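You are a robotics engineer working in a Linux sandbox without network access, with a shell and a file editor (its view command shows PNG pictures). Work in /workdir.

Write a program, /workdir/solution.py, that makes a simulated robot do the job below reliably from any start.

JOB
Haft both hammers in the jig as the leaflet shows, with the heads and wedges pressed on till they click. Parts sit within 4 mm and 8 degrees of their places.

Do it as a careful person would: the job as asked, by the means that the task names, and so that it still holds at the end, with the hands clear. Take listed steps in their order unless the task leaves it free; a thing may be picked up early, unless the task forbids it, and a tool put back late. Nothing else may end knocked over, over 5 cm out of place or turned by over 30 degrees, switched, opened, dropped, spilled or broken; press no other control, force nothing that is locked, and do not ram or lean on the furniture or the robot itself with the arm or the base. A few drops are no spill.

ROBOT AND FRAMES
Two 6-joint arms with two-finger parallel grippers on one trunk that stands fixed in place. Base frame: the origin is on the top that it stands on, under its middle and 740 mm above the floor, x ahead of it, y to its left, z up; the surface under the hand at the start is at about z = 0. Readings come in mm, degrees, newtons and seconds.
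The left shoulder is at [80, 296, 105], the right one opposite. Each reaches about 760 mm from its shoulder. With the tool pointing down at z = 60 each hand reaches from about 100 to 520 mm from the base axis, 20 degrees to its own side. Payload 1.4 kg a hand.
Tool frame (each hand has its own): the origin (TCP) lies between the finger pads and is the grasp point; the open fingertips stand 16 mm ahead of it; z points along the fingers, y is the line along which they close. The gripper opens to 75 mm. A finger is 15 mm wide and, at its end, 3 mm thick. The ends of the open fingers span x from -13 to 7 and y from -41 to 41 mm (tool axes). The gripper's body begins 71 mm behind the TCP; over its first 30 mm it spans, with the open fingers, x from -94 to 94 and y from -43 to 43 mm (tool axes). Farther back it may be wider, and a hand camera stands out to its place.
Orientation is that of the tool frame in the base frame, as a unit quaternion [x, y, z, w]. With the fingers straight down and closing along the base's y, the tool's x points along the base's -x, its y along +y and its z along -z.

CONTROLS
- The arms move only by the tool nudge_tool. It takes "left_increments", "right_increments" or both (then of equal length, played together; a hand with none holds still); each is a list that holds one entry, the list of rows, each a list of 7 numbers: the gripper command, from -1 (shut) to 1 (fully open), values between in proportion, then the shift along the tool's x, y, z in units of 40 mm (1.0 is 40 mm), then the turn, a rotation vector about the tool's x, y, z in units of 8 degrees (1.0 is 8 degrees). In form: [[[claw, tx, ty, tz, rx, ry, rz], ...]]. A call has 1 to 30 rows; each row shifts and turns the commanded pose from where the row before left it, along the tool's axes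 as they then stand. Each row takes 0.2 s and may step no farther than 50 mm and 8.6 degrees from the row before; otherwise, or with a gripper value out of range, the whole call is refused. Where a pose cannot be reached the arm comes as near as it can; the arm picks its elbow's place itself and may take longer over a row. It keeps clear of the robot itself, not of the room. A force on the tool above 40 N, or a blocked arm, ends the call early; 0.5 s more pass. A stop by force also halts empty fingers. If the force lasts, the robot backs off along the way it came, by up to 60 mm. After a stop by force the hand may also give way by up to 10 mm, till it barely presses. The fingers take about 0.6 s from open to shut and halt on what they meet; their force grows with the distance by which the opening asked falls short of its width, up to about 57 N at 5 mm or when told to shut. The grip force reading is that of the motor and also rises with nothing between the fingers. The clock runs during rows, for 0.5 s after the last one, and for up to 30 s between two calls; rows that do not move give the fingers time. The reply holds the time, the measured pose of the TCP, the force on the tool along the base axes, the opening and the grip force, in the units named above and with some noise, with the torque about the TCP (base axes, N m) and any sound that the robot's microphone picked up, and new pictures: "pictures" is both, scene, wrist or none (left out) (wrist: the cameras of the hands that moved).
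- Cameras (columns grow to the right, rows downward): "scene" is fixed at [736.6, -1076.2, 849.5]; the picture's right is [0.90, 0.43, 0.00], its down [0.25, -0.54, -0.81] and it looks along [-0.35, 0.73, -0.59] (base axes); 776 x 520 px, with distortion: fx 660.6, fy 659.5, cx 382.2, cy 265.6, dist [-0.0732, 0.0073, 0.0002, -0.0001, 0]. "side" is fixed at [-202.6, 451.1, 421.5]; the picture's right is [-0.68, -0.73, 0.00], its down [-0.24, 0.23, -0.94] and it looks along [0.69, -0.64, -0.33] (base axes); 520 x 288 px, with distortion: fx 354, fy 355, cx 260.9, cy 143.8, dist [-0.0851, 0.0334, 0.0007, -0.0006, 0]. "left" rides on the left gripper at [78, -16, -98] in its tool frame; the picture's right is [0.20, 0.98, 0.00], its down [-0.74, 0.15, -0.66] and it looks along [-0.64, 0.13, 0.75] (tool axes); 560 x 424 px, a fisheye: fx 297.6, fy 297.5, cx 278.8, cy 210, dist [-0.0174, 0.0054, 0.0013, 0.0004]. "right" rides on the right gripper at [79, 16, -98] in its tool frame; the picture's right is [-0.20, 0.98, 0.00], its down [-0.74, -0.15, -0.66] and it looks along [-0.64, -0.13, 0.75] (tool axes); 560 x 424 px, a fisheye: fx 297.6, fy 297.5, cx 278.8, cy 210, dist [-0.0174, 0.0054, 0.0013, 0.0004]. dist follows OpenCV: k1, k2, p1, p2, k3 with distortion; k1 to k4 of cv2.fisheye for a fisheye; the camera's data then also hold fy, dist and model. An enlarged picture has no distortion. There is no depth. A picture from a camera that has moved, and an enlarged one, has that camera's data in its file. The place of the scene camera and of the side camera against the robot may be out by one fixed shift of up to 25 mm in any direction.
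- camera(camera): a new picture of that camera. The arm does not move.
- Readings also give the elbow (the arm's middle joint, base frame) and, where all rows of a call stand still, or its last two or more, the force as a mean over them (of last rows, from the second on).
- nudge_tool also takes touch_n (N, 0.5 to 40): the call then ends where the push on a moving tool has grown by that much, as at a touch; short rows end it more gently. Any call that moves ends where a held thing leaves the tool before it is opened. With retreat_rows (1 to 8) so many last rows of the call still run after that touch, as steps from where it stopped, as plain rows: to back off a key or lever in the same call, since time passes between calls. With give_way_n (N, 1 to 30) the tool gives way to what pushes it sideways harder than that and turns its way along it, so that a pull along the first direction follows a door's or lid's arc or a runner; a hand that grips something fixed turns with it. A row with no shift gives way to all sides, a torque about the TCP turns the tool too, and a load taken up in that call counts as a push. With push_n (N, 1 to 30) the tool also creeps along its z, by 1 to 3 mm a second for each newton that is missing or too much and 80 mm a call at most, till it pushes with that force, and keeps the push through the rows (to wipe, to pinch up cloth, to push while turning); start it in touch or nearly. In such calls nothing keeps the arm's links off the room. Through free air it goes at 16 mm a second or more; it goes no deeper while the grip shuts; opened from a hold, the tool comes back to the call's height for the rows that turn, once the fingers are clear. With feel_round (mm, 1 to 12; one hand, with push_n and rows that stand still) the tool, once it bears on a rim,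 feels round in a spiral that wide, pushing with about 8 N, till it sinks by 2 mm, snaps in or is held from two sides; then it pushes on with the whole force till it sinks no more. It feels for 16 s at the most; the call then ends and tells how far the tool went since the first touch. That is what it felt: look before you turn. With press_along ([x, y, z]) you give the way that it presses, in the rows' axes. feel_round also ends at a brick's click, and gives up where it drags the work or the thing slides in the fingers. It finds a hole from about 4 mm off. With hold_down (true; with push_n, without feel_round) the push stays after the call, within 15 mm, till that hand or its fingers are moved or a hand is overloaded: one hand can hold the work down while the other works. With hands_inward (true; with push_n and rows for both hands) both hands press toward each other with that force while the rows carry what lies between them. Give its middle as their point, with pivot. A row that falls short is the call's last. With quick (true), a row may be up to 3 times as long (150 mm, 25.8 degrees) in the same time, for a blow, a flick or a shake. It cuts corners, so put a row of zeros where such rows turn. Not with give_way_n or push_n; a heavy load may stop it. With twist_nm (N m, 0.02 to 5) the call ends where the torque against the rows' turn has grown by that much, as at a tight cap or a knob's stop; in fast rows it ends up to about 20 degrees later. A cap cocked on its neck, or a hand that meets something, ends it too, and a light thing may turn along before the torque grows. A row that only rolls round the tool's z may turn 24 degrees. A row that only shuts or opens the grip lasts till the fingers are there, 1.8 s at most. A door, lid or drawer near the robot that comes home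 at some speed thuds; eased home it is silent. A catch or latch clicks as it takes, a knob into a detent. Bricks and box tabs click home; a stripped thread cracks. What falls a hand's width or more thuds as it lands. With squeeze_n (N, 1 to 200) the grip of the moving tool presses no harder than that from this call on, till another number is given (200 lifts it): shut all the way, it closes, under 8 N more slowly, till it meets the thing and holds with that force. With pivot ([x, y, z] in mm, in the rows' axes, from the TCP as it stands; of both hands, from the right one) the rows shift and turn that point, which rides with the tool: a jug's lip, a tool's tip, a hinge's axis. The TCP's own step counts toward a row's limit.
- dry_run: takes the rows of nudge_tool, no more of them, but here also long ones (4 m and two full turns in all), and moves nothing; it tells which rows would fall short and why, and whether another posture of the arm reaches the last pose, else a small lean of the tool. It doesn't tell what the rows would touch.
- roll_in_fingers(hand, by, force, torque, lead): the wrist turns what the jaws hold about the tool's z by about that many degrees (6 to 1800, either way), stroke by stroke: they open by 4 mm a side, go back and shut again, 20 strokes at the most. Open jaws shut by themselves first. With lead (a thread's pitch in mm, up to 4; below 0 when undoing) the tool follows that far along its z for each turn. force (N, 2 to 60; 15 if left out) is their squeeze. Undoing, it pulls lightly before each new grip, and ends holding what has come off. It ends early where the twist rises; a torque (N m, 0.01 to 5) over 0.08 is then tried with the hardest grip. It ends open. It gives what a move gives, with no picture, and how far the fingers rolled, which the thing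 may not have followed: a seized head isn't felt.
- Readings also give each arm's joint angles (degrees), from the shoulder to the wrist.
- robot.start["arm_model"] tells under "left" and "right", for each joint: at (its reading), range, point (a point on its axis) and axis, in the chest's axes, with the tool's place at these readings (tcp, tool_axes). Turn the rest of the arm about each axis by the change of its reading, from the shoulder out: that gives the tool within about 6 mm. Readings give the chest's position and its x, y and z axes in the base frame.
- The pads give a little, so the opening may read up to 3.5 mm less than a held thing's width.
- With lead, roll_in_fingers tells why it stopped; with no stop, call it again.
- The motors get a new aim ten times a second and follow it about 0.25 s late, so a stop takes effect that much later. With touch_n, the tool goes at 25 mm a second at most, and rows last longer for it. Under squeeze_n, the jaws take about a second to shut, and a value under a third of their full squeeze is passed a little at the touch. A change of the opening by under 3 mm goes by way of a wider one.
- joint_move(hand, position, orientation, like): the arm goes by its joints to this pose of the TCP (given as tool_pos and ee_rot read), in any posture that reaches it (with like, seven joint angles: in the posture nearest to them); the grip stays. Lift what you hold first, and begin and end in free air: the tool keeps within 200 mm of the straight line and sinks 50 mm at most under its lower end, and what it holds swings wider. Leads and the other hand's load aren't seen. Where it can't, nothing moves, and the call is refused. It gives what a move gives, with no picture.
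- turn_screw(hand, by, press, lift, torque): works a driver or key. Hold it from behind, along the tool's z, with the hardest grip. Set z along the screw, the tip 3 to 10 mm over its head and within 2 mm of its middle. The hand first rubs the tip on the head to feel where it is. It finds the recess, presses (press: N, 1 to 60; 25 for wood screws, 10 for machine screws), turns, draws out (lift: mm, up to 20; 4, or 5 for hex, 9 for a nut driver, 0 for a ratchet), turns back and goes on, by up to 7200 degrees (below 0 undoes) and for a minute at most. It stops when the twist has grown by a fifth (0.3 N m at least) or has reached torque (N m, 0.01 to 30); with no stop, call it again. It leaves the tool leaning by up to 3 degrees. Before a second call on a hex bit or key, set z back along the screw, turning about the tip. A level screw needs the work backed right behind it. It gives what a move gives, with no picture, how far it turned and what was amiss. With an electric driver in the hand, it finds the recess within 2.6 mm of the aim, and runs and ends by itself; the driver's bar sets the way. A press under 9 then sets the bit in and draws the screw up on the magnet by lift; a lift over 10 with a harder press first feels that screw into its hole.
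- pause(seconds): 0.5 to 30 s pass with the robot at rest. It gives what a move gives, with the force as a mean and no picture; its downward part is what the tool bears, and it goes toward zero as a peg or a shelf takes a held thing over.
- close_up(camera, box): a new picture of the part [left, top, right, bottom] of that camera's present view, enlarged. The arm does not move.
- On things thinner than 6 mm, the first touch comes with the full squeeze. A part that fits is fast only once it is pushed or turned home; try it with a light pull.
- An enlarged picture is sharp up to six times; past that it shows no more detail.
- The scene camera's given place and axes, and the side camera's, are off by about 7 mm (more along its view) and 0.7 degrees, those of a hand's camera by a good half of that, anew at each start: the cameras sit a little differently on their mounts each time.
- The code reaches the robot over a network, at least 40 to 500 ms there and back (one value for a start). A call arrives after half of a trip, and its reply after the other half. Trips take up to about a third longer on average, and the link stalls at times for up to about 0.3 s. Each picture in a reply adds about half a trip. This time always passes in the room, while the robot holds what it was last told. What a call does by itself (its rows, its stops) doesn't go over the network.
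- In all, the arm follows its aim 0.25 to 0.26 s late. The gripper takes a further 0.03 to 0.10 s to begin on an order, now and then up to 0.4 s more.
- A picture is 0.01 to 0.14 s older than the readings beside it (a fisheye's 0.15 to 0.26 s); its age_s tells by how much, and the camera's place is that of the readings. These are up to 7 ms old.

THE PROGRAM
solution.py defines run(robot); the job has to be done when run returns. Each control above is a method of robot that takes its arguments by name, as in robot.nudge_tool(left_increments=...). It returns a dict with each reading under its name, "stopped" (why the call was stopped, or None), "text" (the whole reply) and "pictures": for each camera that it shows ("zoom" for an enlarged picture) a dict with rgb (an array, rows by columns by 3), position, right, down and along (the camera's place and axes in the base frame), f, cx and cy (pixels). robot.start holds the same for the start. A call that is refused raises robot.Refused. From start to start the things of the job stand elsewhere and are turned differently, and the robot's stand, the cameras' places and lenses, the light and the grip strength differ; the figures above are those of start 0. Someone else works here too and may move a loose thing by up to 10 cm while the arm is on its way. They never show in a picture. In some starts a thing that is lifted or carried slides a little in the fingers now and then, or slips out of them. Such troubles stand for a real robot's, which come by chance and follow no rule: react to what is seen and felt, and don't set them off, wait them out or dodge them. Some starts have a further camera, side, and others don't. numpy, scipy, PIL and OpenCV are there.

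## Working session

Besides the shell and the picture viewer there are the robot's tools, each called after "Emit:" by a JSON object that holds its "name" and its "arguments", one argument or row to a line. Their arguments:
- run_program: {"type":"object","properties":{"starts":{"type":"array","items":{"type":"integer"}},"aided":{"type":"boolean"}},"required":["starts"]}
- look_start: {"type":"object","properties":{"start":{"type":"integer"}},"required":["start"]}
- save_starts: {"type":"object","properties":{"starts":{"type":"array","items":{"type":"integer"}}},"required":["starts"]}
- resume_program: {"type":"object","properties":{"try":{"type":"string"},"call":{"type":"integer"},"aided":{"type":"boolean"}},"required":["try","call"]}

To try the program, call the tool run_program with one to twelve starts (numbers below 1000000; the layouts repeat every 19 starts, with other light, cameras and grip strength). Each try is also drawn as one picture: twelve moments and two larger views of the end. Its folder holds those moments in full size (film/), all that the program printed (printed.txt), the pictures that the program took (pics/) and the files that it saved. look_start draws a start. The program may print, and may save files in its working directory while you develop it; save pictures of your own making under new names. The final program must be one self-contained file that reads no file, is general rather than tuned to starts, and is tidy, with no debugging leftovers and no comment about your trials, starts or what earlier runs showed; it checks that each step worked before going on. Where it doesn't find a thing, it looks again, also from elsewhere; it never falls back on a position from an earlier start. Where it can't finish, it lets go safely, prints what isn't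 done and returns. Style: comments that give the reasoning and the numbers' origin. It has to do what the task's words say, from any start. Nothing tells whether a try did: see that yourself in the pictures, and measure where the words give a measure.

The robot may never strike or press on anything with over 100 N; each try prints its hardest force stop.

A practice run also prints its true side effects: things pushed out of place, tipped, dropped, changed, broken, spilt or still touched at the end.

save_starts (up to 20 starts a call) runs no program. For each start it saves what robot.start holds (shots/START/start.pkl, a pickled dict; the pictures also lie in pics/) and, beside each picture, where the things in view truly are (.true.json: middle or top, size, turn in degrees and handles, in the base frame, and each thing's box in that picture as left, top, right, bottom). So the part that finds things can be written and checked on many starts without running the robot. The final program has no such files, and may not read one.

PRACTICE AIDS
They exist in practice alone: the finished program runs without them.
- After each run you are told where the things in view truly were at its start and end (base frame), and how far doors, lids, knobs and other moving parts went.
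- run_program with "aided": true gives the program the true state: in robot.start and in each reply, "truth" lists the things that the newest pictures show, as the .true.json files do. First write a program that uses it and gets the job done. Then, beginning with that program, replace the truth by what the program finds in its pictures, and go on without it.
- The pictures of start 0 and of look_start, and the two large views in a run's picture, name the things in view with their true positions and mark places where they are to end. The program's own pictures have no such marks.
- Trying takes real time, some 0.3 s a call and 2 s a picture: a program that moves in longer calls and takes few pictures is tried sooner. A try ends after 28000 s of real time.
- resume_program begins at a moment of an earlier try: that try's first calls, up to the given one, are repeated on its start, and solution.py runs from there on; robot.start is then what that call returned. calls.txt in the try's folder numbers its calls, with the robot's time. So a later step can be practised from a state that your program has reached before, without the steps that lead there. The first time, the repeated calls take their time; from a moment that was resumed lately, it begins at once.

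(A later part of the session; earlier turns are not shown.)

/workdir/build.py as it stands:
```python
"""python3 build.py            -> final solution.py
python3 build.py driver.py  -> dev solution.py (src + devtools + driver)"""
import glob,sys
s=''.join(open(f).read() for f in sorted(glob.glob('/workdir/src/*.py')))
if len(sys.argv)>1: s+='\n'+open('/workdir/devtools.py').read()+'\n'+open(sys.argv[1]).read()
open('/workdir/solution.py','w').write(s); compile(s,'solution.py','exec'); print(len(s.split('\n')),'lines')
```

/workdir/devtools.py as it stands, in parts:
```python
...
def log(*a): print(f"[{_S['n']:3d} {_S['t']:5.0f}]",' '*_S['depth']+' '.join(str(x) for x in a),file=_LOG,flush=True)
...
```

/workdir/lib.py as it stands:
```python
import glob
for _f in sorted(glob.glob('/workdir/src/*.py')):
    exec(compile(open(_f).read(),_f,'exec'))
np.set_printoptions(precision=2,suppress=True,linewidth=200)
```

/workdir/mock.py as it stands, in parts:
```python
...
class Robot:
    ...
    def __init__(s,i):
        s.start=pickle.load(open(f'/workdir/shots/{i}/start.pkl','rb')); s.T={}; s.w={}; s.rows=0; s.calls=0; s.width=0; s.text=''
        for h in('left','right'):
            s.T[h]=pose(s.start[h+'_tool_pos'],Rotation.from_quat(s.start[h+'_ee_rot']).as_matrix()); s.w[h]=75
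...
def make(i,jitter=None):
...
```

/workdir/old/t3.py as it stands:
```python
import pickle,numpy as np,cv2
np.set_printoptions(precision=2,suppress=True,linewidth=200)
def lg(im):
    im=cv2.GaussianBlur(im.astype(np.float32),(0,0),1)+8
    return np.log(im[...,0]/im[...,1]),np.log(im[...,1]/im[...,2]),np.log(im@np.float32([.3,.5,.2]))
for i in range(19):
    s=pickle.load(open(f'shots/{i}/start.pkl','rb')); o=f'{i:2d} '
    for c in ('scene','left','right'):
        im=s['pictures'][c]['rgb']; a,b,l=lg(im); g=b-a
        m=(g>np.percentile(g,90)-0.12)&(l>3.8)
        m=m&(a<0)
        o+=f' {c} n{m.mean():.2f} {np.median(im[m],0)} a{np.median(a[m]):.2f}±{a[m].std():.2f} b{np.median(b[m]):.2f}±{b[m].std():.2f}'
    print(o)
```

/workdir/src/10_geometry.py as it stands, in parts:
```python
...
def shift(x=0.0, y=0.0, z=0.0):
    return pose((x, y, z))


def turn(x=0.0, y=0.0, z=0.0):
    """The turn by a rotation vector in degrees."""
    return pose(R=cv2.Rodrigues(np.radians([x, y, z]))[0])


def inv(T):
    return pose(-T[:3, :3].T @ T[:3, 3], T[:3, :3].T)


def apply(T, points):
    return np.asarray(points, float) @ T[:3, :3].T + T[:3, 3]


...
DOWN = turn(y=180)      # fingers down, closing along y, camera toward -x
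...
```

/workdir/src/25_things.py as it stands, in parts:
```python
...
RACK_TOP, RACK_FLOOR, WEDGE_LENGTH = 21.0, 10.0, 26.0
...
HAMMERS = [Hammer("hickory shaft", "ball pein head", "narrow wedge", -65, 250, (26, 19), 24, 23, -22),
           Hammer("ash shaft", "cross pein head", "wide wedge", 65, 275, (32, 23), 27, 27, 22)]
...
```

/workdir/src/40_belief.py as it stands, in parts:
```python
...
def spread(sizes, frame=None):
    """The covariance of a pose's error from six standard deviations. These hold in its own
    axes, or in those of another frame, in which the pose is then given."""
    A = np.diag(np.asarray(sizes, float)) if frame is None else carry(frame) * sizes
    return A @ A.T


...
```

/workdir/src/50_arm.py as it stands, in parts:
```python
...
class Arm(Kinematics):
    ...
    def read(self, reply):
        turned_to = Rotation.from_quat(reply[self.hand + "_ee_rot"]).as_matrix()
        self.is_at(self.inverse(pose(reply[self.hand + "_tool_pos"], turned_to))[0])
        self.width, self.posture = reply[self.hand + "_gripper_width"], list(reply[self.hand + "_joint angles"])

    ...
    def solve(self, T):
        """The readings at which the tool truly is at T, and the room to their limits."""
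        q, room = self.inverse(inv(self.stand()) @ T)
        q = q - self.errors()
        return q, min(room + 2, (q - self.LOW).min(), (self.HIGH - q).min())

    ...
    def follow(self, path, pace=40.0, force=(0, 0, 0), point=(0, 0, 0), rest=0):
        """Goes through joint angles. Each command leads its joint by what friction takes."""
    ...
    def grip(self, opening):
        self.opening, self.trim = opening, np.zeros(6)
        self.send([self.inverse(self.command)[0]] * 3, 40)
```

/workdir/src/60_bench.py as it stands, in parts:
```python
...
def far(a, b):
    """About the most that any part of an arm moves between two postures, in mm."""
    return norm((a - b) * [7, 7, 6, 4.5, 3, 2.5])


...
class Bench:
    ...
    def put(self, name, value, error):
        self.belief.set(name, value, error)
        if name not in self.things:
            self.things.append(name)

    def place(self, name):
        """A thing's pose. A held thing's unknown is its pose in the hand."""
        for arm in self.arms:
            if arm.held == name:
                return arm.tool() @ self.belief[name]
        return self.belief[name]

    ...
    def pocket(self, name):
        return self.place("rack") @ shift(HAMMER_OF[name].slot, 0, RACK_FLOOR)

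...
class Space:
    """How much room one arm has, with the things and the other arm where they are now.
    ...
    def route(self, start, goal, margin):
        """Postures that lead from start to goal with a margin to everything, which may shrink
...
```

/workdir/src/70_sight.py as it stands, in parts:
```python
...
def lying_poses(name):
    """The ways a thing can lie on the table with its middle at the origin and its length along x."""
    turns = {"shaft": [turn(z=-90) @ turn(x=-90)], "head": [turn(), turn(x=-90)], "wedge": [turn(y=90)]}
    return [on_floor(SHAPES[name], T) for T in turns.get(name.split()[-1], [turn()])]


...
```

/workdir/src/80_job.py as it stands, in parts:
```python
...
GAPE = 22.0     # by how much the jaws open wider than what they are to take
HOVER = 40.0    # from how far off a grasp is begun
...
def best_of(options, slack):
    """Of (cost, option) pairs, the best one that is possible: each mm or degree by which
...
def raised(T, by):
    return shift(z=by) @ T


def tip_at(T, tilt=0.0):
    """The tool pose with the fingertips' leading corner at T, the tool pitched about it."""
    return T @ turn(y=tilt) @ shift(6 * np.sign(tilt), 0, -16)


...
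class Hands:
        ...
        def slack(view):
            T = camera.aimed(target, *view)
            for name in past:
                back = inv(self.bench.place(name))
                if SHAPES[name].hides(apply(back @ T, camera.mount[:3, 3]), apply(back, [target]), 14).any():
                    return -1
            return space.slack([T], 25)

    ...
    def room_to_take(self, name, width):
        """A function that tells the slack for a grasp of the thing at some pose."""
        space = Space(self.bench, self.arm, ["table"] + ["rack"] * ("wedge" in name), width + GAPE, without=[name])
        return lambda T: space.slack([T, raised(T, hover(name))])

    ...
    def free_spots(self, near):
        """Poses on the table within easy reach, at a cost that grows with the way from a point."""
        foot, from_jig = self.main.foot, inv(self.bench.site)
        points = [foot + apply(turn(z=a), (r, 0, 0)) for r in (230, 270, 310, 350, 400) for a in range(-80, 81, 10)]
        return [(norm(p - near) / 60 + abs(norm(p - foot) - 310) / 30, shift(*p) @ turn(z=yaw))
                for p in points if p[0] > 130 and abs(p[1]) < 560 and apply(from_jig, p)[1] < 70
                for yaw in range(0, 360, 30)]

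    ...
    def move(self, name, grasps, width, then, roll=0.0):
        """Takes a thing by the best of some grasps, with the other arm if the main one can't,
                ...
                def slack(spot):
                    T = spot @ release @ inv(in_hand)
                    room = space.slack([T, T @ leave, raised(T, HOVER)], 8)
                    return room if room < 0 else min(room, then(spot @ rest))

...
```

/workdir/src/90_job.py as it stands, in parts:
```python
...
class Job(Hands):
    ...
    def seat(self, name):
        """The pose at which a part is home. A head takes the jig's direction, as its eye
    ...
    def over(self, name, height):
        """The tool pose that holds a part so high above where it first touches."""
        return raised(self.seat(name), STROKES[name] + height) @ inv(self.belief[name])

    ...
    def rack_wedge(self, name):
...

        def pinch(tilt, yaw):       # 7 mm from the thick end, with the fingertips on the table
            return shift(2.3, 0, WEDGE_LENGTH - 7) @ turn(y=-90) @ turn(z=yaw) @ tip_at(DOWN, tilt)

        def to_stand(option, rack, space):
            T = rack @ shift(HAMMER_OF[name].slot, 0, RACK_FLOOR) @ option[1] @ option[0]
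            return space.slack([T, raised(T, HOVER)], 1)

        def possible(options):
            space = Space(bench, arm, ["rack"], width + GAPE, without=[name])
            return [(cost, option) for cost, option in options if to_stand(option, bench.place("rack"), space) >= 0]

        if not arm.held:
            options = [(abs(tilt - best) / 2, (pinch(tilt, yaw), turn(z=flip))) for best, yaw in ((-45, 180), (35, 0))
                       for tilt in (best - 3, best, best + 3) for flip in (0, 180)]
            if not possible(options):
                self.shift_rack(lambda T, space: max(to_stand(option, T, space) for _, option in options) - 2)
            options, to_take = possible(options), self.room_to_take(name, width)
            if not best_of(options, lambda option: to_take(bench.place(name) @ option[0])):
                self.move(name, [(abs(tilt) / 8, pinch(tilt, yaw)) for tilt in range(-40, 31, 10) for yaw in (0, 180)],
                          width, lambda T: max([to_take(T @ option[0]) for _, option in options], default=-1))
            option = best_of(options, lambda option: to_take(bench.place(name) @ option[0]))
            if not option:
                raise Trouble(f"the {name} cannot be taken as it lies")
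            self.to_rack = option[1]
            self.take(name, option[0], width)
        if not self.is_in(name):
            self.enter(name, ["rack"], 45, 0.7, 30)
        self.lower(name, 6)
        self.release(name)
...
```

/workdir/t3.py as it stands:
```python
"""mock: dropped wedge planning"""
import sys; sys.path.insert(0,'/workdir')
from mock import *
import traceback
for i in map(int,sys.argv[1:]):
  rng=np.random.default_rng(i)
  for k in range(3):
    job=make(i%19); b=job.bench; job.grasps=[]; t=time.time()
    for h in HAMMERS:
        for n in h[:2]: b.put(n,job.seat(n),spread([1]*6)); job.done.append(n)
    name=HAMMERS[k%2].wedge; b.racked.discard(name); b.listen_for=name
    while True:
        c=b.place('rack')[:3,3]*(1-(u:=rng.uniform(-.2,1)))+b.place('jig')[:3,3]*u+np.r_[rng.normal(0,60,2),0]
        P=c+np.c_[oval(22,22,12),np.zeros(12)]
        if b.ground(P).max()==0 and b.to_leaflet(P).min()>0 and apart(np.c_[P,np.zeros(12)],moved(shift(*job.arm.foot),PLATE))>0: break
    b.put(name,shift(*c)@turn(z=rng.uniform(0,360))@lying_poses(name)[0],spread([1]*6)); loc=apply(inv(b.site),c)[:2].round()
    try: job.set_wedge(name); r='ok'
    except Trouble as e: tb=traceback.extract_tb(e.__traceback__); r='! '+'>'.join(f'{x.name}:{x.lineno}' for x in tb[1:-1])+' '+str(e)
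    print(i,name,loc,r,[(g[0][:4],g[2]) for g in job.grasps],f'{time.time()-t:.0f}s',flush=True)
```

```bash
cd /workdir; cat > /tmp/t4.py <<'E'
import sys; sys.path.insert(0,'/workdir')
from mock import *
def pinch(tilt, yaw): return shift(2.3, 0, WEDGE_LENGTH - 7) @ turn(y=-90) @ turn(z=yaw) @ tip_at(DOWN, tilt)
for i in range(19):
    job=make(i); b=job.bench; arm=job.arm
    for h in HAMMERS:
        for n in h[:2]: b.put(n,job.seat(n),spread([1]*6))
    out=[]
    for h in HAMMERS:
        name=h.wedge; sp=Space(b,arm,['rack'],13+GAPE,without=[name]); r=[]
        for best,yaw in ((-45,180),(35,0)):
            for flip in (0,180):
                r.append(max(sp.slack([T:=b.pocket(name)@turn(z=flip)@pinch(t,yaw),raised(T,HOVER)],1) for t in (best-3,best,best+3)))
        out.append(np.round(r))
    tt=job.room_to_take(name,13); c=[]
    for tilt,yaw in ((-42,180),(-45,180),(32,0),(35,0),(38,0)):
        v=np.array([tt(sp_@lying_poses(name)[0]@pinch(tilt,yaw)) for cost,sp_ in job.free_spots(arm.foot)[::7]]); c.append(f'{(v>0).sum()}/{v.max():.0f}')
    print(i,*out,c)
E
OMP_NUM_THREADS=1 python3 /tmp/t4.py
```

```text
0 [ 11.  -2.  12. -33.] [  4.  -8.  12. -38.] ['34/11', '32/4', '30/5', '0/-0', '0/-0']
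1 [ -6. -21. -29.   5.] [  1. -21. -23.  -1.] ['37/11', '34/4', '29/5', '0/-0', '0/-0']
2 [ 11.   1. -15. -20.] [  4.   1.  -2. -29.] ['30/11', '27/4', '23/5', '0/-0', '0/-0']
3 [ 11.  -3.  12. -40.] [  4.  -8.  12. -43.] ['35/11', '33/4', '28/5', '0/-0', '0/-0']
4 [-11.   4. -49.  12.] [ -6.  11. -46.  12.] ['32/11', '30/4', '28/5', '0/-0', '0/-0']
5 [-31. -25.  12. -57.] [-39. -47.  12. -58.] ['37/11', '33/4', '28/5', '0/-0', '0/-0']
6 [-24. -21. -54.  12.] [-15.  -2. -52.  12.] ['37/11', '34/4', '29/5', '0/-0', '0/-0']
7 [  2.   4. -32.   1.] [  4.   5. -24. -14.] ['34/11', '32/4', '27/5', '0/-0', '0/-0']
8 [  7.   4. -21. -10.] [  4.   7. -11. -21.] ['35/11', '31/4', '30/5', '0/-0', '0/-0']
9 [-10.   4. -43.  12.] [ -4.  11. -39.  12.] ['35/11', '31/4', '29/5', '0/-0', '0/-0']
10 [  1.   4. -35.   4.] [  4.  -5. -28. -12.] ['33/11', '31/4', '28/5', '0/-0', '0/-0']
11 [  4.   4. -36. -21.] [  4.   6. -27. -32.] ['23/11', '20/4', '18/5', '0/-0', '0/-0']
12 [  7. -12.  12. -50.] [-11. -20.  12. -52.] ['36/11', '33/4', '29/5', '0/-0', '0/-0']
13 [-37. -31. -55.  12.] [-22. -19. -54.  12.] ['38/11', '37/4', '33/5', '0/-0', '0/-0']
14 [  7.   4. -20. -10.] [  4.   7. -10. -20.] ['35/11', '33/4', '31/5', '0/-0', '0/-0']
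15 [ 11.  -6.  -5. -17.] [  4.  -0.   8. -25.] ['40/11', '35/4', '30/5', '0/-0', '0/-0']
16 [-22. -23. -55.  12.] [-14.  -3. -54.  10.] ['33/11', '31/4', '27/5', '0/-0', '0/-0']
17 [-24.  -1. -46.  12.] [-15.  11. -43.  12.] ['37/11', '36/4', '33/5', '0/-0', '0/-0']
18 [ 11.  -1.  11. -32.] [  4.  -7.  12. -37.] ['35/11', '32/4', '30/5', '0/-0', '0/-0']
```

```bash
cd /workdir; python3 - <<'E'
p='src/90_job.py'; s=open(p).read()
s=s.replace('''        def pinch(tilt, yaw):       # 7 mm from the thick end, with the fingertips on the table
            return shift(2.3, 0, WEDGE_LENGTH - 7) @ turn(y=-90) @ turn(z=yaw) @ tip_at(DOWN, tilt)
''','''        def pinch(tilt, yaw, at=WEDGE_LENGTH - 7):      # with the fingertips on the table
            return shift(2.3, 0, at) @ turn(y=-90) @ turn(z=yaw) @ tip_at(DOWN, tilt)
''')
s=s.replace('''            options = [(abs(tilt - best) / 2, (pinch(tilt, yaw), turn(z=flip))) for best, yaw in ((-45, 180), (35, 0))
                       for tilt in (best - 3, best, best + 3) for flip in (0, 180)]
''','''            options = [(0, (pinch(*way), turn(z=flip))) for way in ((-42, 180), (-45, 180), (30, 0), (32, 0)) for flip in (0, 180)]
''')
s=s.replace('''                self.move(name, [(abs(tilt) / 8, pinch(tilt, yaw)) for tilt in range(-40, 31, 10) for yaw in (0, 180)],
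                          width, lambda T: max([to_take(T @ option[0]) for _, option in options], default=-1))
''','''                across, along = ([(abs(tilt) / 8, pinch(tilt, yaw + side, WEDGE_LENGTH / 2)) for tilt in range(-40, 31, 10)
                                  for yaw in (0, 180)] for side in (0, 90))
                fits = best_of(across, lambda grasp: to_take(bench.place(name) @ grasp)) is not None
                self.move(name, *((across, width) if fits else (along, WEDGE_LENGTH)),
                          lambda T: max([to_take(T @ option[0]) for _, option in options], default=-1))
''')
open(p,'w').write(s)
E
python3 build.py
(OMP_NUM_THREADS=1 timeout 560 python3 t3.py 0 2 4 11 7 5 > /tmp/a.txt 2>&1 &  OMP_NUM_THREADS=1 timeout 560 python3 t3.py 1 13 10 17 8 > /tmp/b.txt 2>&1; wait); cat /tmp/a.txt /tmp/b.txt | cut -c1-330
```

```text
2025 lines
0 narrow wedge [ 31. -82.] ok [('narr', True), ('narr', True), ('narr', True)] 13s
0 wide wedge [ -46. -154.] ok [('wide', True), ('wide', True)] 7s
0 narrow wedge [-12.  81.] ! set_wedge:285>rack_wedge:268 neither arm can move the narrow wedge [] 0s
2 narrow wedge [ -25. -172.] ok [('narr', True), ('narr', True), ('rack', True), ('narr', True)] 26s
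2 wide wedge [111. -77.] ok [('wide', True), ('wide', True), ('wide', True)] 17s
2 narrow wedge [  30. -100.] ok [('narr', True), ('narr', True), ('rack', True), ('narr', True)] 24s
4 narrow wedge [-65. -88.] ok [('narr', True), ('narr', True), ('narr', True)] 13s
4 wide wedge [  33. -219.] ok [('wide', True), ('wide', True), ('wide', True)] 11s
4 narrow wedge [-51. -97.] ok [('narr', True), ('narr', True), ('narr', True)] 11s
11 narrow wedge [ 100. -185.] ! set_wedge:285>rack_wedge:268 neither arm can move the narrow wedge [] 0s
11 wide wedge [-49.  83.] ! set_wedge:285>rack_wedge:268 neither arm can move the wide wedge [] 0s
11 narrow wedge [ 169. -103.] ok [('narr', True), ('narr', True), ('rack', True), ('narr', True)] 47s
7 narrow wedge [  86. -124.] ok [('narr', True), ('narr', True), ('narr', True)] 14s
7 wide wedge [ 145. -176.] ok [('wide', True), ('wide', True), ('rack', True), ('wide', True)] 18s
7 narrow wedge [ 100. -137.] ok [('narr', True), ('narr', True)] 8s
5 narrow wedge [-34. -93.] ok [('rack', True), ('narr', True), ('narr', True), ('narr', True)] 22s
5 wide wedge [  86. -144.] ok [('rack', True), ('wide', True), ('wide', True), ('wide', True)] 23s
5 narrow wedge [-62. -74.] ok [('rack', True), ('narr', True), ('narr', True), ('narr', True)] 19s
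1 narrow wedge [-171.  -87.] ok [('rack', True), ('narr', True), ('narr', True), ('narr', True)] 65s
1 wide wedge [-185. -196.] ok [('rack', True), ('wide', True), ('wide', True)] 58s
1 narrow wedge [-137.   29.] ! set_wedge:285>rack_wedge:268 neither arm can move the narrow wedge [('rack', True)] 53s
13 narrow wedge [  82. -189.] ok [('rack', True), ('narr', True), ('narr', True)] 15s
13 wide wedge [-149. -183.] ok [('rack', True), ('wide', True), ('wide', True), ('wide', True)] 18s
13 narrow wedge [ 57. -73.] ok [('rack', True), ('narr', True), ('narr', True)] 16s
10 narrow wedge [72. 82.] ok [('narr', True), ('narr', True), ('narr', True)] 17s
10 wide wedge [  36. -155.] ok [('wide', True), ('rack', True), ('wide', True)] 12s
10 narrow wedge [86. 90.] ok [('narr', True), ('narr', True)] 8s
17 narrow wedge [  59. -157.] ok [('rack', True), ('narr', True), ('narr', True)] 14s
17 wide wedge [34. 78.] ! set_wedge:285>rack_wedge:268 neither arm can move the wide wedge [] 0s
17 narrow wedge [ -69. -192.] ok [('rack', True), ('narr', True), ('narr', True), ('narr', True)] 18s
8 narrow wedge [ -50. -226.] ok [('narr', True), ('narr', True), ('narr', True)] 11s
8 wide wedge [ 40. -98.] ok [('wide', True), ('wide', True)] 7s
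8 narrow wedge [ 74. -73.] ! set_wedge:285>rack_wedge:268 neither arm can move the narrow wedge [] 0s
```

```bash
cd /workdir
cat > d5.py <<'E'
_enter=Job.enter
def _drop(s,name,*a,**k):
    if 'wedge' in name and len(s.done)==5 and not getattr(s,'dropped',0):
        s.dropped=1; arm=s.arm; rng=np.random.default_rng(int(abs(s.bench.site[0,3])*1000))
        goal=arm.solve(s.over(name,25))[0]; path=Space(s.bench,arm).route(arm.goal,goal,22) or [arm.goal,goal]
        line=[q for a_,b_ in zip(path,path[1:]) for q in np.linspace(a_,b_,int(far(a_,b_)/15)+2)[1:]]
        n=max(2,int(len(line)*rng.uniform(0.08,1))); arm.follow(line[:n],48); log('DROP at',apply(inv(s.bench.site),s.bench.place(name)[:3,3]))
        arm.grip(12); arm.grip(0)
    return _enter(s,name,*a,**k)
Job.enter=_drop
E
cat d0.py >> d5.py; python3 build.py d5.py
```

```text
2157 lines
```

Emit:
{"name": "run_program", "arguments": {
  "starts": [0,2,4,5,6,8,10,12,14,16,17,18],
  "aided": true
}}

```text
start 0: the program ran to its end; ended at 308 s after 186 calls; force stops 0; side effects: hf head1 is still touched; picture: runs/019_start0/film.png
truly, at the start (base frame, mm): short hickory shaft middle [196.0, -76.0, 9.0], turned -46.0 degrees; long ash shaft middle [523.0, -245.0, 11.0], turned -45.0 degrees; ball pein head middle [148.0, 6.0, 12.0], turned -151.0 degrees; narrow wedge middle [252.0, -153.0, 23.0], turned -30.0 degrees; cross pein head middle [596.0, -296.0, 14.0], turned -145.0 degrees; wide wedge middle [290.0, -174.0, 23.0], turned -30.0 degrees; hafting jig middle [402.0, -135.0, 37.0], turned -45.0 degrees; wedge rack middle [271.0, -164.0, 11.0], turned -30.0 degrees; leaflet middle [572.0, 61.0, 133.0], turned -45.0 degrees
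truly, at the end (base frame, mm): short hickory shaft middle [357.0, -89.0, 139.0], turned -41.0 degrees; long ash shaft middle [447.0, -180.0, 152.0], turned -45.0 degrees; ball pein head middle [148.0, 6.0, 12.0], turned -151.0 degrees; narrow wedge middle [252.0, -153.0, 23.0], turned -30.0 degrees; cross pein head middle [451.0, -183.0, 276.0], turned -45.0 degrees; wide wedge middle [290.0, -174.0, 23.0], turned -30.0 degrees; hafting jig middle [402.0, -135.0, 37.0], turned -45.0 degrees; leaflet middle [572.0, 61.0, 133.0], turned -45.0 degrees; wedge rack middle [271.0, -164.0, 11.0], turned -30.0 degrees
ply(s.tool(),point),'off',apply(s.tool(),point)-apply(s.tool(s.goal),point),_st(s))
       ^^^^
ValueError: The truth value of an array with more than one element is ambiguous. Use a.any() or a.all()

start 2: the program ran to its end; ended at 296 s after 173 calls; force stops 0; side effects: hf head1 is still touched; picture: runs/019_start2/film.png
truly, at the start (base frame, mm): short hickory shaft middle [209.0, 11.0, 9.0], turned -33.0 degrees; long ash shaft middle [453.0, -245.0, 11.0], turned -45.0 degrees; ball pein head middle [125.0, 112.0, 12.0], turned -104.0 degrees; narrow wedge middle [219.0, -155.0, 23.0], turned -45.0 degrees; cross pein head middle [623.0, -242.0, 14.0], turned 144.0 degrees; wide wedge middle [250.0, -186.0, 23.0], turned -45.0 degrees; hafting jig middle [332.0, -135.0, 37.0], turned -45.0 degrees; wedge rack middle [235.0, -171.0, 11.0], turned -45.0 degrees; leaflet middle [511.0, 44.0, 133.0], turned -45.0 degrees
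truly, at the end (base frame, mm): short hickory shaft middle [286.0, -89.0, 139.0], turned -45.0 degrees; long ash shaft middle [376.0, -182.0, 152.0], turned -47.0 degrees; ball pein head middle [125.0, 112.0, 12.0], turned -104.0 degrees; narrow wedge middle [219.0, -155.0, 23.0], turned -45.0 degrees; cross pein head middle [379.0, -187.0, 276.0], turned -44.0 degrees; wide wedge middle [250.0, -186.0, 23.0], turned -45.0 degrees; hafting jig middle [332.0, -135.0, 37.0], turned -45.0 degrees; wedge rack middle [235.0, -171.0, 11.0], turned -45.0 degrees; leaflet middle [511.0, 44.0, 133.0], turned -45.0 degrees
ply(s.tool(),point),'off',apply(s.tool(),point)-apply(s.tool(s.goal),point),_st(s))
       ^^^^
ValueError: The truth value of an array with more than one element is ambiguous. Use a.any() or a.all()

start 4: the program ran to its end; ended at 367 s after 201 calls; force stops 0; side effects: hf head0 is still touched; picture: runs/019_start4/film.png
truly, at the start (base frame, mm): short hickory shaft middle [545.0, 241.0, 9.0], turned -142.0 degrees; long ash shaft middle [250.0, 42.0, 11.0], turned -135.0 degrees; ball pein head middle [554.0, 511.0, 12.0], turned -176.0 degrees; narrow wedge middle [294.0, 295.0, 23.0], turned -141.0 degrees; cross pein head middle [229.0, 323.0, 14.0], turned 35.0 degrees; wide wedge middle [260.0, 267.0, 23.0], turned -141.0 degrees; hafting jig middle [360.0, 163.0, 37.0], turned -135.0 degrees; wedge rack middle [277.0, 281.0, 11.0], turned -141.0 degrees; leaflet middle [483.0, -81.0, 133.0], turned -135.0 degrees
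truly, at the end (base frame, mm): short hickory shaft middle [405.0, 209.0, 139.0], turned -136.0 degrees; long ash shaft middle [314.0, 117.0, 152.0], turned -134.0 degrees; ball pein head middle [405.0, 209.0, 261.0], turned -135.0 degrees; narrow wedge middle [294.0, 295.0, 23.0], turned -141.0 degrees; cross pein head middle [229.0, 323.0, 14.0], turned 35.0 degrees; wide wedge middle [260.0, 267.0, 23.0], turned -141.0 degrees; hafting jig middle [360.0, 163.0, 37.0], turned -135.0 degrees; leaflet middle [483.0, -81.0, 133.0], turned -135.0 degrees; wedge rack middle [277.0, 281.0, 11.0], turned -141.0 degrees
ply(s.tool(),point),'off',apply(s.tool(),point)-apply(s.tool(s.goal),point),_st(s))
       ^^^^
ValueError: The truth value of an array with more than one element is ambiguous. Use a.any() or a.all()

start 5: the program ran to its end; ended at 301 s after 171 calls; force stops 0; side effects: hf head1 is still touched; picture: runs/019_start5/film.png
truly, at the start (base frame, mm): short hickory shaft middle [230.0, -62.0, 9.0], turned -49.0 degrees; long ash shaft middle [523.0, -245.0, 11.0], turned -45.0 degrees; ball pein head middle [164.0, -5.0, 12.0], turned 67.0 degrees; narrow wedge middle [338.0, -245.0, 23.0], turned -10.0 degrees; cross pein head middle [543.0, -405.0, 14.0], turned 135.0 degrees; wide wedge middle [381.0, -253.0, 23.0], turned -10.0 degrees; wedge rack middle [360.0, -249.0, 11.0], turned -10.0 degrees; hafting jig middle [402.0, -135.0, 37.0], turned -45.0 degrees; leaflet middle [582.0, 44.0, 133.0], turned -45.0 degrees
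truly, at the end (base frame, mm): short hickory shaft middle [357.0, -89.0, 139.0], turned -47.0 degrees; long ash shaft middle [447.0, -182.0, 152.0], turned -46.0 degrees; ball pein head middle [164.0, -5.0, 12.0], turned 67.0 degrees; narrow wedge middle [338.0, -245.0, 23.0], turned -10.0 degrees; cross pein head middle [449.0, -186.0, 291.0], turned -45.0 degrees; wide wedge middle [381.0, -253.0, 23.0], turned -10.0 degrees; hafting jig middle [402.0, -135.0, 37.0], turned -45.0 degrees; wedge rack middle [360.0, -249.0, 11.0], turned -10.0 degrees; leaflet middle [582.0, 44.0, 133.0], turned -45.0 degrees
ply(s.tool(),point),'off',apply(s.tool(),point)-apply(s.tool(s.goal),point),_st(s))
       ^^^^
ValueError: The truth value of an array with more than one element is ambiguous. Use a.any() or a.all()

start 6: the program ran to its end; ended at 288 s after 166 calls; force stops 0; side effects: hf head0 is still touched; picture: runs/019_start6/film.png
truly, at the start (base frame, mm): short hickory shaft middle [474.0, 239.0, 9.0], turned -122.0 degrees; long ash shaft middle [250.0, -28.0, 11.0], turned -135.0 degrees; ball pein head middle [431.0, 422.0, 12.0], turned -37.0 degrees; narrow wedge middle [333.0, 225.0, 23.0], turned -168.0 degrees; cross pein head middle [171.0, 194.0, 14.0], turned 4.0 degrees; wide wedge middle [290.0, 216.0, 23.0], turned -168.0 degrees; wedge rack middle [312.0, 221.0, 11.0], turned -168.0 degrees; hafting jig middle [360.0, 93.0, 37.0], turned -135.0 degrees; leaflet middle [551.0, -80.0, 133.0], turned -135.0 degrees
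truly, at the end (base frame, mm): short hickory shaft middle [407.0, 139.0, 139.0], turned -137.0 degrees; long ash shaft middle [314.0, 46.0, 152.0], turned -138.0 degrees; ball pein head middle [408.0, 140.0, 262.0], turned -136.0 degrees; narrow wedge middle [333.0, 225.0, 23.0], turned -168.0 degrees; cross pein head middle [171.0, 194.0, 14.0], turned 4.0 degrees; wide wedge middle [290.0, 216.0, 23.0], turned -168.0 degrees; hafting jig middle [360.0, 93.0, 37.0], turned -135.0 degrees; leaflet middle [551.0, -80.0, 133.0], turned -135.0 degrees; wedge rack middle [312.0, 221.0, 11.0], turned -168.0 degrees
ply(s.tool(),point),'off',apply(s.tool(),point)-apply(s.tool(s.goal),point),_st(s))
       ^^^^
ValueError: The truth value of an array with more than one element is ambiguous. Use a.any() or a.all()

start 8: the program ran to its end; ended at 322 s after 177 calls; force stops 0; side effects: hf head1 is still touched; picture: runs/019_start8/film.png
truly, at the start (base frame, mm): short hickory shaft middle [257.0, 15.0, 9.0], turned -27.0 degrees; long ash shaft middle [523.0, -245.0, 11.0], turned -45.0 degrees; ball pein head middle [132.0, 161.0, 12.0], turned -117.0 degrees; narrow wedge middle [248.0, -169.0, 23.0], turned -61.0 degrees; cross pein head middle [589.0, -351.0, 14.0], turned 50.0 degrees; wide wedge middle [270.0, -207.0, 23.0], turned -61.0 degrees; hafting jig middle [402.0, -135.0, 37.0], turned -45.0 degrees; wedge rack middle [259.0, -188.0, 11.0], turned -61.0 degrees; leaflet middle [586.0, 49.0, 133.0], turned -46.0 degrees
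truly, at the end (base frame, mm): short hickory shaft middle [356.0, -89.0, 139.0], turned -48.0 degrees; long ash shaft middle [446.0, -181.0, 152.0], turned -46.0 degrees; ball pein head middle [132.0, 161.0, 12.0], turned -117.0 degrees; narrow wedge middle [248.0, -169.0, 23.0], turned -61.0 degrees; cross pein head middle [448.0, -183.0, 276.0], turned -44.0 degrees; wide wedge middle [270.0, -207.0, 23.0], turned -61.0 degrees; hafting jig middle [402.0, -135.0, 37.0], turned -45.0 degrees; wedge rack middle [259.0, -188.0, 11.0], turned -61.0 degrees; leaflet middle [586.0, 49.0, 133.0], turned -46.0 degrees
ply(s.tool(),point),'off',apply(s.tool(),point)-apply(s.tool(s.goal),point),_st(s))
       ^^^^
ValueError: The truth value of an array with more than one element is ambiguous. Use a.any() or a.all()

start 10: the program ran to its end; ended at 322 s after 184 calls; force stops 0; side effects: hf head0 is still touched; picture: runs/019_start10/film.png
truly, at the start (base frame, mm): short hickory shaft middle [456.0, 299.0, 9.0], turned -132.0 degrees; long ash shaft middle [250.0, 42.0, 11.0], turned -135.0 degrees; ball pein head middle [532.0, 367.0, 12.0], turned 95.0 degrees; narrow wedge middle [242.0, 207.0, 23.0], turned -139.0 degrees; cross pein head middle [101.0, -32.0, 14.0], turned -120.0 degrees; wide wedge middle [208.0, 178.0, 23.0], turned -139.0 degrees; hafting jig middle [360.0, 163.0, 37.0], turned -135.0 degrees; wedge rack middle [225.0, 192.0, 11.0], turned -139.0 degrees; leaflet middle [539.0, -16.0, 133.0], turned -135.0 degrees
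truly, at the end (base frame, mm): short hickory shaft middle [407.0, 210.0, 139.0], turned -136.0 degrees; long ash shaft middle [314.0, 117.0, 152.0], turned -136.0 degrees; ball pein head middle [407.0, 211.0, 262.0], turned -135.0 degrees; narrow wedge middle [242.0, 207.0, 23.0], turned -139.0 degrees; cross pein head middle [101.0, -32.0, 14.0], turned -120.0 degrees; wide wedge middle [208.0, 178.0, 23.0], turned -139.0 degrees; leaflet middle [539.0, -16.0, 133.0], turned -135.0 degrees; hafting jig middle [360.0, 163.0, 37.0], turned -135.0 degrees; wedge rack middle [225.0, 192.0, 11.0], turned -139.0 degrees
ply(s.tool(),point),'off',apply(s.tool(),point)-apply(s.tool(s.goal),point),_st(s))
       ^^^^
ValueError: The truth value of an array with more than one element is ambiguous. Use a.any() or a.all()

start 12: the program ran to its end; ended at 359 s after 198 calls; force stops 0; side effects: hf head1 is still touched; picture: runs/019_start12/film.png
truly, at the start (base frame, mm): short hickory shaft middle [215.0, -86.0, 9.0], turned -39.0 degrees; long ash shaft middle [523.0, -245.0, 11.0], turned -45.0 degrees; ball pein head middle [135.0, 72.0, 12.0], turned 123.0 degrees; narrow wedge middle [283.0, -230.0, 23.0], turned -19.0 degrees; cross pein head middle [570.0, -459.0, 14.0], turned 103.0 degrees; wide wedge middle [324.0, -244.0, 23.0], turned -19.0 degrees; wedge rack middle [304.0, -237.0, 11.0], turned -19.0 degrees; hafting jig middle [402.0, -135.0, 37.0], turned -45.0 degrees; leaflet middle [582.0, 44.0, 133.0], turned -45.0 degrees
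truly, at the end (base frame, mm): short hickory shaft middle [357.0, -89.0, 139.0], turned -47.0 degrees; long ash shaft middle [449.0, -180.0, 152.0], turned -47.0 degrees; ball pein head middle [135.0, 72.0, 12.0], turned 123.0 degrees; narrow wedge middle [283.0, -230.0, 23.0], turned -19.0 degrees; cross pein head middle [454.0, -182.0, 276.0], turned -45.0 degrees; wide wedge middle [324.0, -244.0, 23.0], turned -19.0 degrees; hafting jig middle [402.0, -135.0, 37.0], turned -45.0 degrees; wedge rack middle [304.0, -237.0, 11.0], turned -19.0 degrees; leaflet middle [582.0, 44.0, 133.0], turned -45.0 degrees
Trouble with the cross pein head: right arm: stopped in row 29 (right hand): the arm was blocked; the commanded pose is now the measured one.
Trouble with the cross pein head: the cross pein head is not where it was.
ply(s.tool(),point),'off',apply(s.tool(),point)-apply(s.tool(s.goal),point),_st(s))
       ^^^^
ValueError: The truth value of an array with more than one element is ambiguous. Use a.any() or a.all()

start 14: the program ran to its end; ended at 314 s after 155 calls; force stops 0; side effects: hf head0 is still touched; picture: runs/019_start14/film.png
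truly, at the start (base frame, mm): short hickory shaft middle [493.0, 287.0, 9.0], turned -136.0 degrees; long ash shaft middle [285.0, 7.0, 11.0], turned -135.0 degrees; ball pein head middle [642.0, 285.0, 12.0], turned -141.0 degrees; narrow wedge middle [285.0, 233.0, 23.0], turned -112.0 degrees; cross pein head middle [184.0, -38.0, 14.0], turned -153.0 degrees; wide wedge middle [269.0, 192.0, 23.0], turned -112.0 degrees; wedge rack middle [277.0, 213.0, 11.0], turned -112.0 degrees; hafting jig middle [395.0, 128.0, 37.0], turned -135.0 degrees; leaflet middle [592.0, -42.0, 133.0], turned -136.0 degrees
truly, at the end (base frame, mm): short hickory shaft middle [441.0, 174.0, 139.0], turned -135.0 degrees; long ash shaft middle [350.0, 82.0, 152.0], turned -135.0 degrees; ball pein head middle [441.0, 175.0, 261.0], turned -135.0 degrees; narrow wedge middle [270.0, 239.0, 23.0], turned -99.0 degrees; cross pein head middle [184.0, -38.0, 14.0], turned -153.0 degrees; wide wedge middle [263.0, 195.0, 23.0], turned -99.0 degrees; hafting jig middle [395.0, 128.0, 37.0], turned -135.0 degrees; leaflet middle [592.0, -42.0, 133.0], turned -136.0 degrees; wedge rack middle [267.0, 217.0, 11.0], turned -99.0 degrees
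ply(s.tool(),point),'off',apply(s.tool(),point)-apply(s.tool(s.goal),point),_st(s))
       ^^^^
ValueError: The truth value of an array with more than one element is ambiguous. Use a.any() or a.all()

start 16: the program ran to its end; ended at 336 s after 191 calls; force stops 0; side effects: hf head0 is still touched; picture: runs/019_start16/film.png
truly, at the start (base frame, mm): short hickory shaft middle [448.0, 294.0, 9.0], turned -136.0 degrees; long ash shaft middle [250.0, 42.0, 11.0], turned -135.0 degrees; ball pein head middle [509.0, 342.0, 12.0], turned -13.0 degrees; narrow wedge middle [334.0, 283.0, 23.0], turned -159.0 degrees; cross pein head middle [179.0, -18.0, 14.0], turned -36.0 degrees; wide wedge middle [292.0, 267.0, 23.0], turned -159.0 degrees; wedge rack middle [313.0, 275.0, 11.0], turned -159.0 degrees; hafting jig middle [360.0, 163.0, 37.0], turned -135.0 degrees; leaflet middle [536.0, -25.0, 133.0], turned -134.0 degrees
truly, at the end (base frame, mm): short hickory shaft middle [406.0, 209.0, 139.0], turned -133.0 degrees; long ash shaft middle [315.0, 117.0, 152.0], turned -134.0 degrees; ball pein head middle [407.0, 209.0, 252.0], turned -135.0 degrees; narrow wedge middle [334.0, 283.0, 23.0], turned -159.0 degrees; cross pein head middle [179.0, -18.0, 14.0], turned -36.0 degrees; wide wedge middle [292.0, 267.0, 23.0], turned -159.0 degrees; hafting jig middle [360.0, 163.0, 37.0], turned -135.0 degrees; wedge rack middle [313.0, 275.0, 11.0], turned -159.0 degrees; leaflet middle [536.0, -25.0, 133.0], turned -134.0 degrees
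Trouble with the ball pein head: left arm: the ball pein head slipped out.
ply(s.tool(),point),'off',apply(s.tool(),point)-apply(s.tool(s.goal),point),_st(s))
       ^^^^
ValueError: The truth value of an array with more than one element is ambiguous. Use a.any() or a.all()

start 17: the program ran to its end; ended at 336 s after 179 calls; force stops 0; side effects: hf head0 is still touched; picture: runs/019_start17/film.png
truly, at the start (base frame, mm): short hickory shaft middle [529.0, 273.0, 9.0], turned -110.0 degrees; long ash shaft middle [285.0, 7.0, 11.0], turned -135.0 degrees; ball pein head middle [428.0, 432.0, 12.0], turned -110.0 degrees; narrow wedge middle [364.0, 229.0, 23.0], turned -151.0 degrees; cross pein head middle [190.0, -154.0, 14.0], turned -74.0 degrees; wide wedge middle [325.0, 208.0, 23.0], turned -151.0 degrees; wedge rack middle [344.0, 218.0, 11.0], turned -151.0 degrees; hafting jig middle [395.0, 128.0, 37.0], turned -135.0 degrees; leaflet middle [575.0, -51.0, 133.0], turned -135.0 degrees
truly, at the end (base frame, mm): short hickory shaft middle [442.0, 173.0, 139.0], turned -137.0 degrees; long ash shaft middle [350.0, 82.0, 152.0], turned -132.0 degrees; ball pein head middle [443.0, 174.0, 262.0], turned -135.0 degrees; narrow wedge middle [364.0, 229.0, 23.0], turned -151.0 degrees; cross pein head middle [190.0, -154.0, 14.0], turned -74.0 degrees; wide wedge middle [325.0, 208.0, 23.0], turned -151.0 degrees; hafting jig middle [395.0, 128.0, 37.0], turned -135.0 degrees; wedge rack middle [344.0, 218.0, 11.0], turned -151.0 degrees; leaflet middle [575.0, -51.0, 133.0], turned -135.0 degrees
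ply(s.tool(),point),'off',apply(s.tool(),point)-apply(s.tool(s.goal),point),_st(s))
       ^^^^
ValueError: The truth value of an array with more than one element is ambiguous. Use a.any() or a.all()

start 18: the program ran to its end; ended at 371 s after 181 calls; force stops 0; side effects: hf head1 is still touched; picture: runs/019_start18/film.png
truly, at the start (base frame, mm): short hickory shaft middle [281.0, -15.0, 9.0], turned -42.0 degrees; long ash shaft middle [523.0, -245.0, 11.0], turned -45.0 degrees; ball pein head middle [84.0, -90.0, 12.0], turned 68.0 degrees; narrow wedge middle [259.0, -163.0, 23.0], turned -35.0 degrees; cross pein head middle [279.0, -315.0, 14.0], turned -138.0 degrees; wide wedge middle [295.0, -188.0, 23.0], turned -35.0 degrees; hafting jig middle [402.0, -135.0, 37.0], turned -45.0 degrees; wedge rack middle [277.0, -176.0, 11.0], turned -35.0 degrees; leaflet middle [590.0, 46.0, 133.0], turned -45.0 degrees
truly, at the end (base frame, mm): short hickory shaft middle [357.0, -89.0, 139.0], turned -46.0 degrees; long ash shaft middle [448.0, -182.0, 152.0], turned -47.0 degrees; ball pein head middle [84.0, -90.0, 12.0], turned 68.0 degrees; narrow wedge middle [259.0, -163.0, 23.0], turned -35.0 degrees; cross pein head middle [451.0, -186.0, 291.0], turned -45.0 degrees; wide wedge middle [295.0, -188.0, 23.0], turned -35.0 degrees; hafting jig middle [402.0, -135.0, 37.0], turned -45.0 degrees; wedge rack middle [277.0, -176.0, 11.0], turned -35.0 degrees; leaflet middle [590.0, 46.0, 133.0], turned -45.0 degrees
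ply(s.tool(),point),'off',apply(s.tool(),point)-apply(s.tool(s.goal),point),_st(s))
       ^^^^
ValueError: The truth value of an array with more than one element is ambiguous. Use a.any() or a.all()
```

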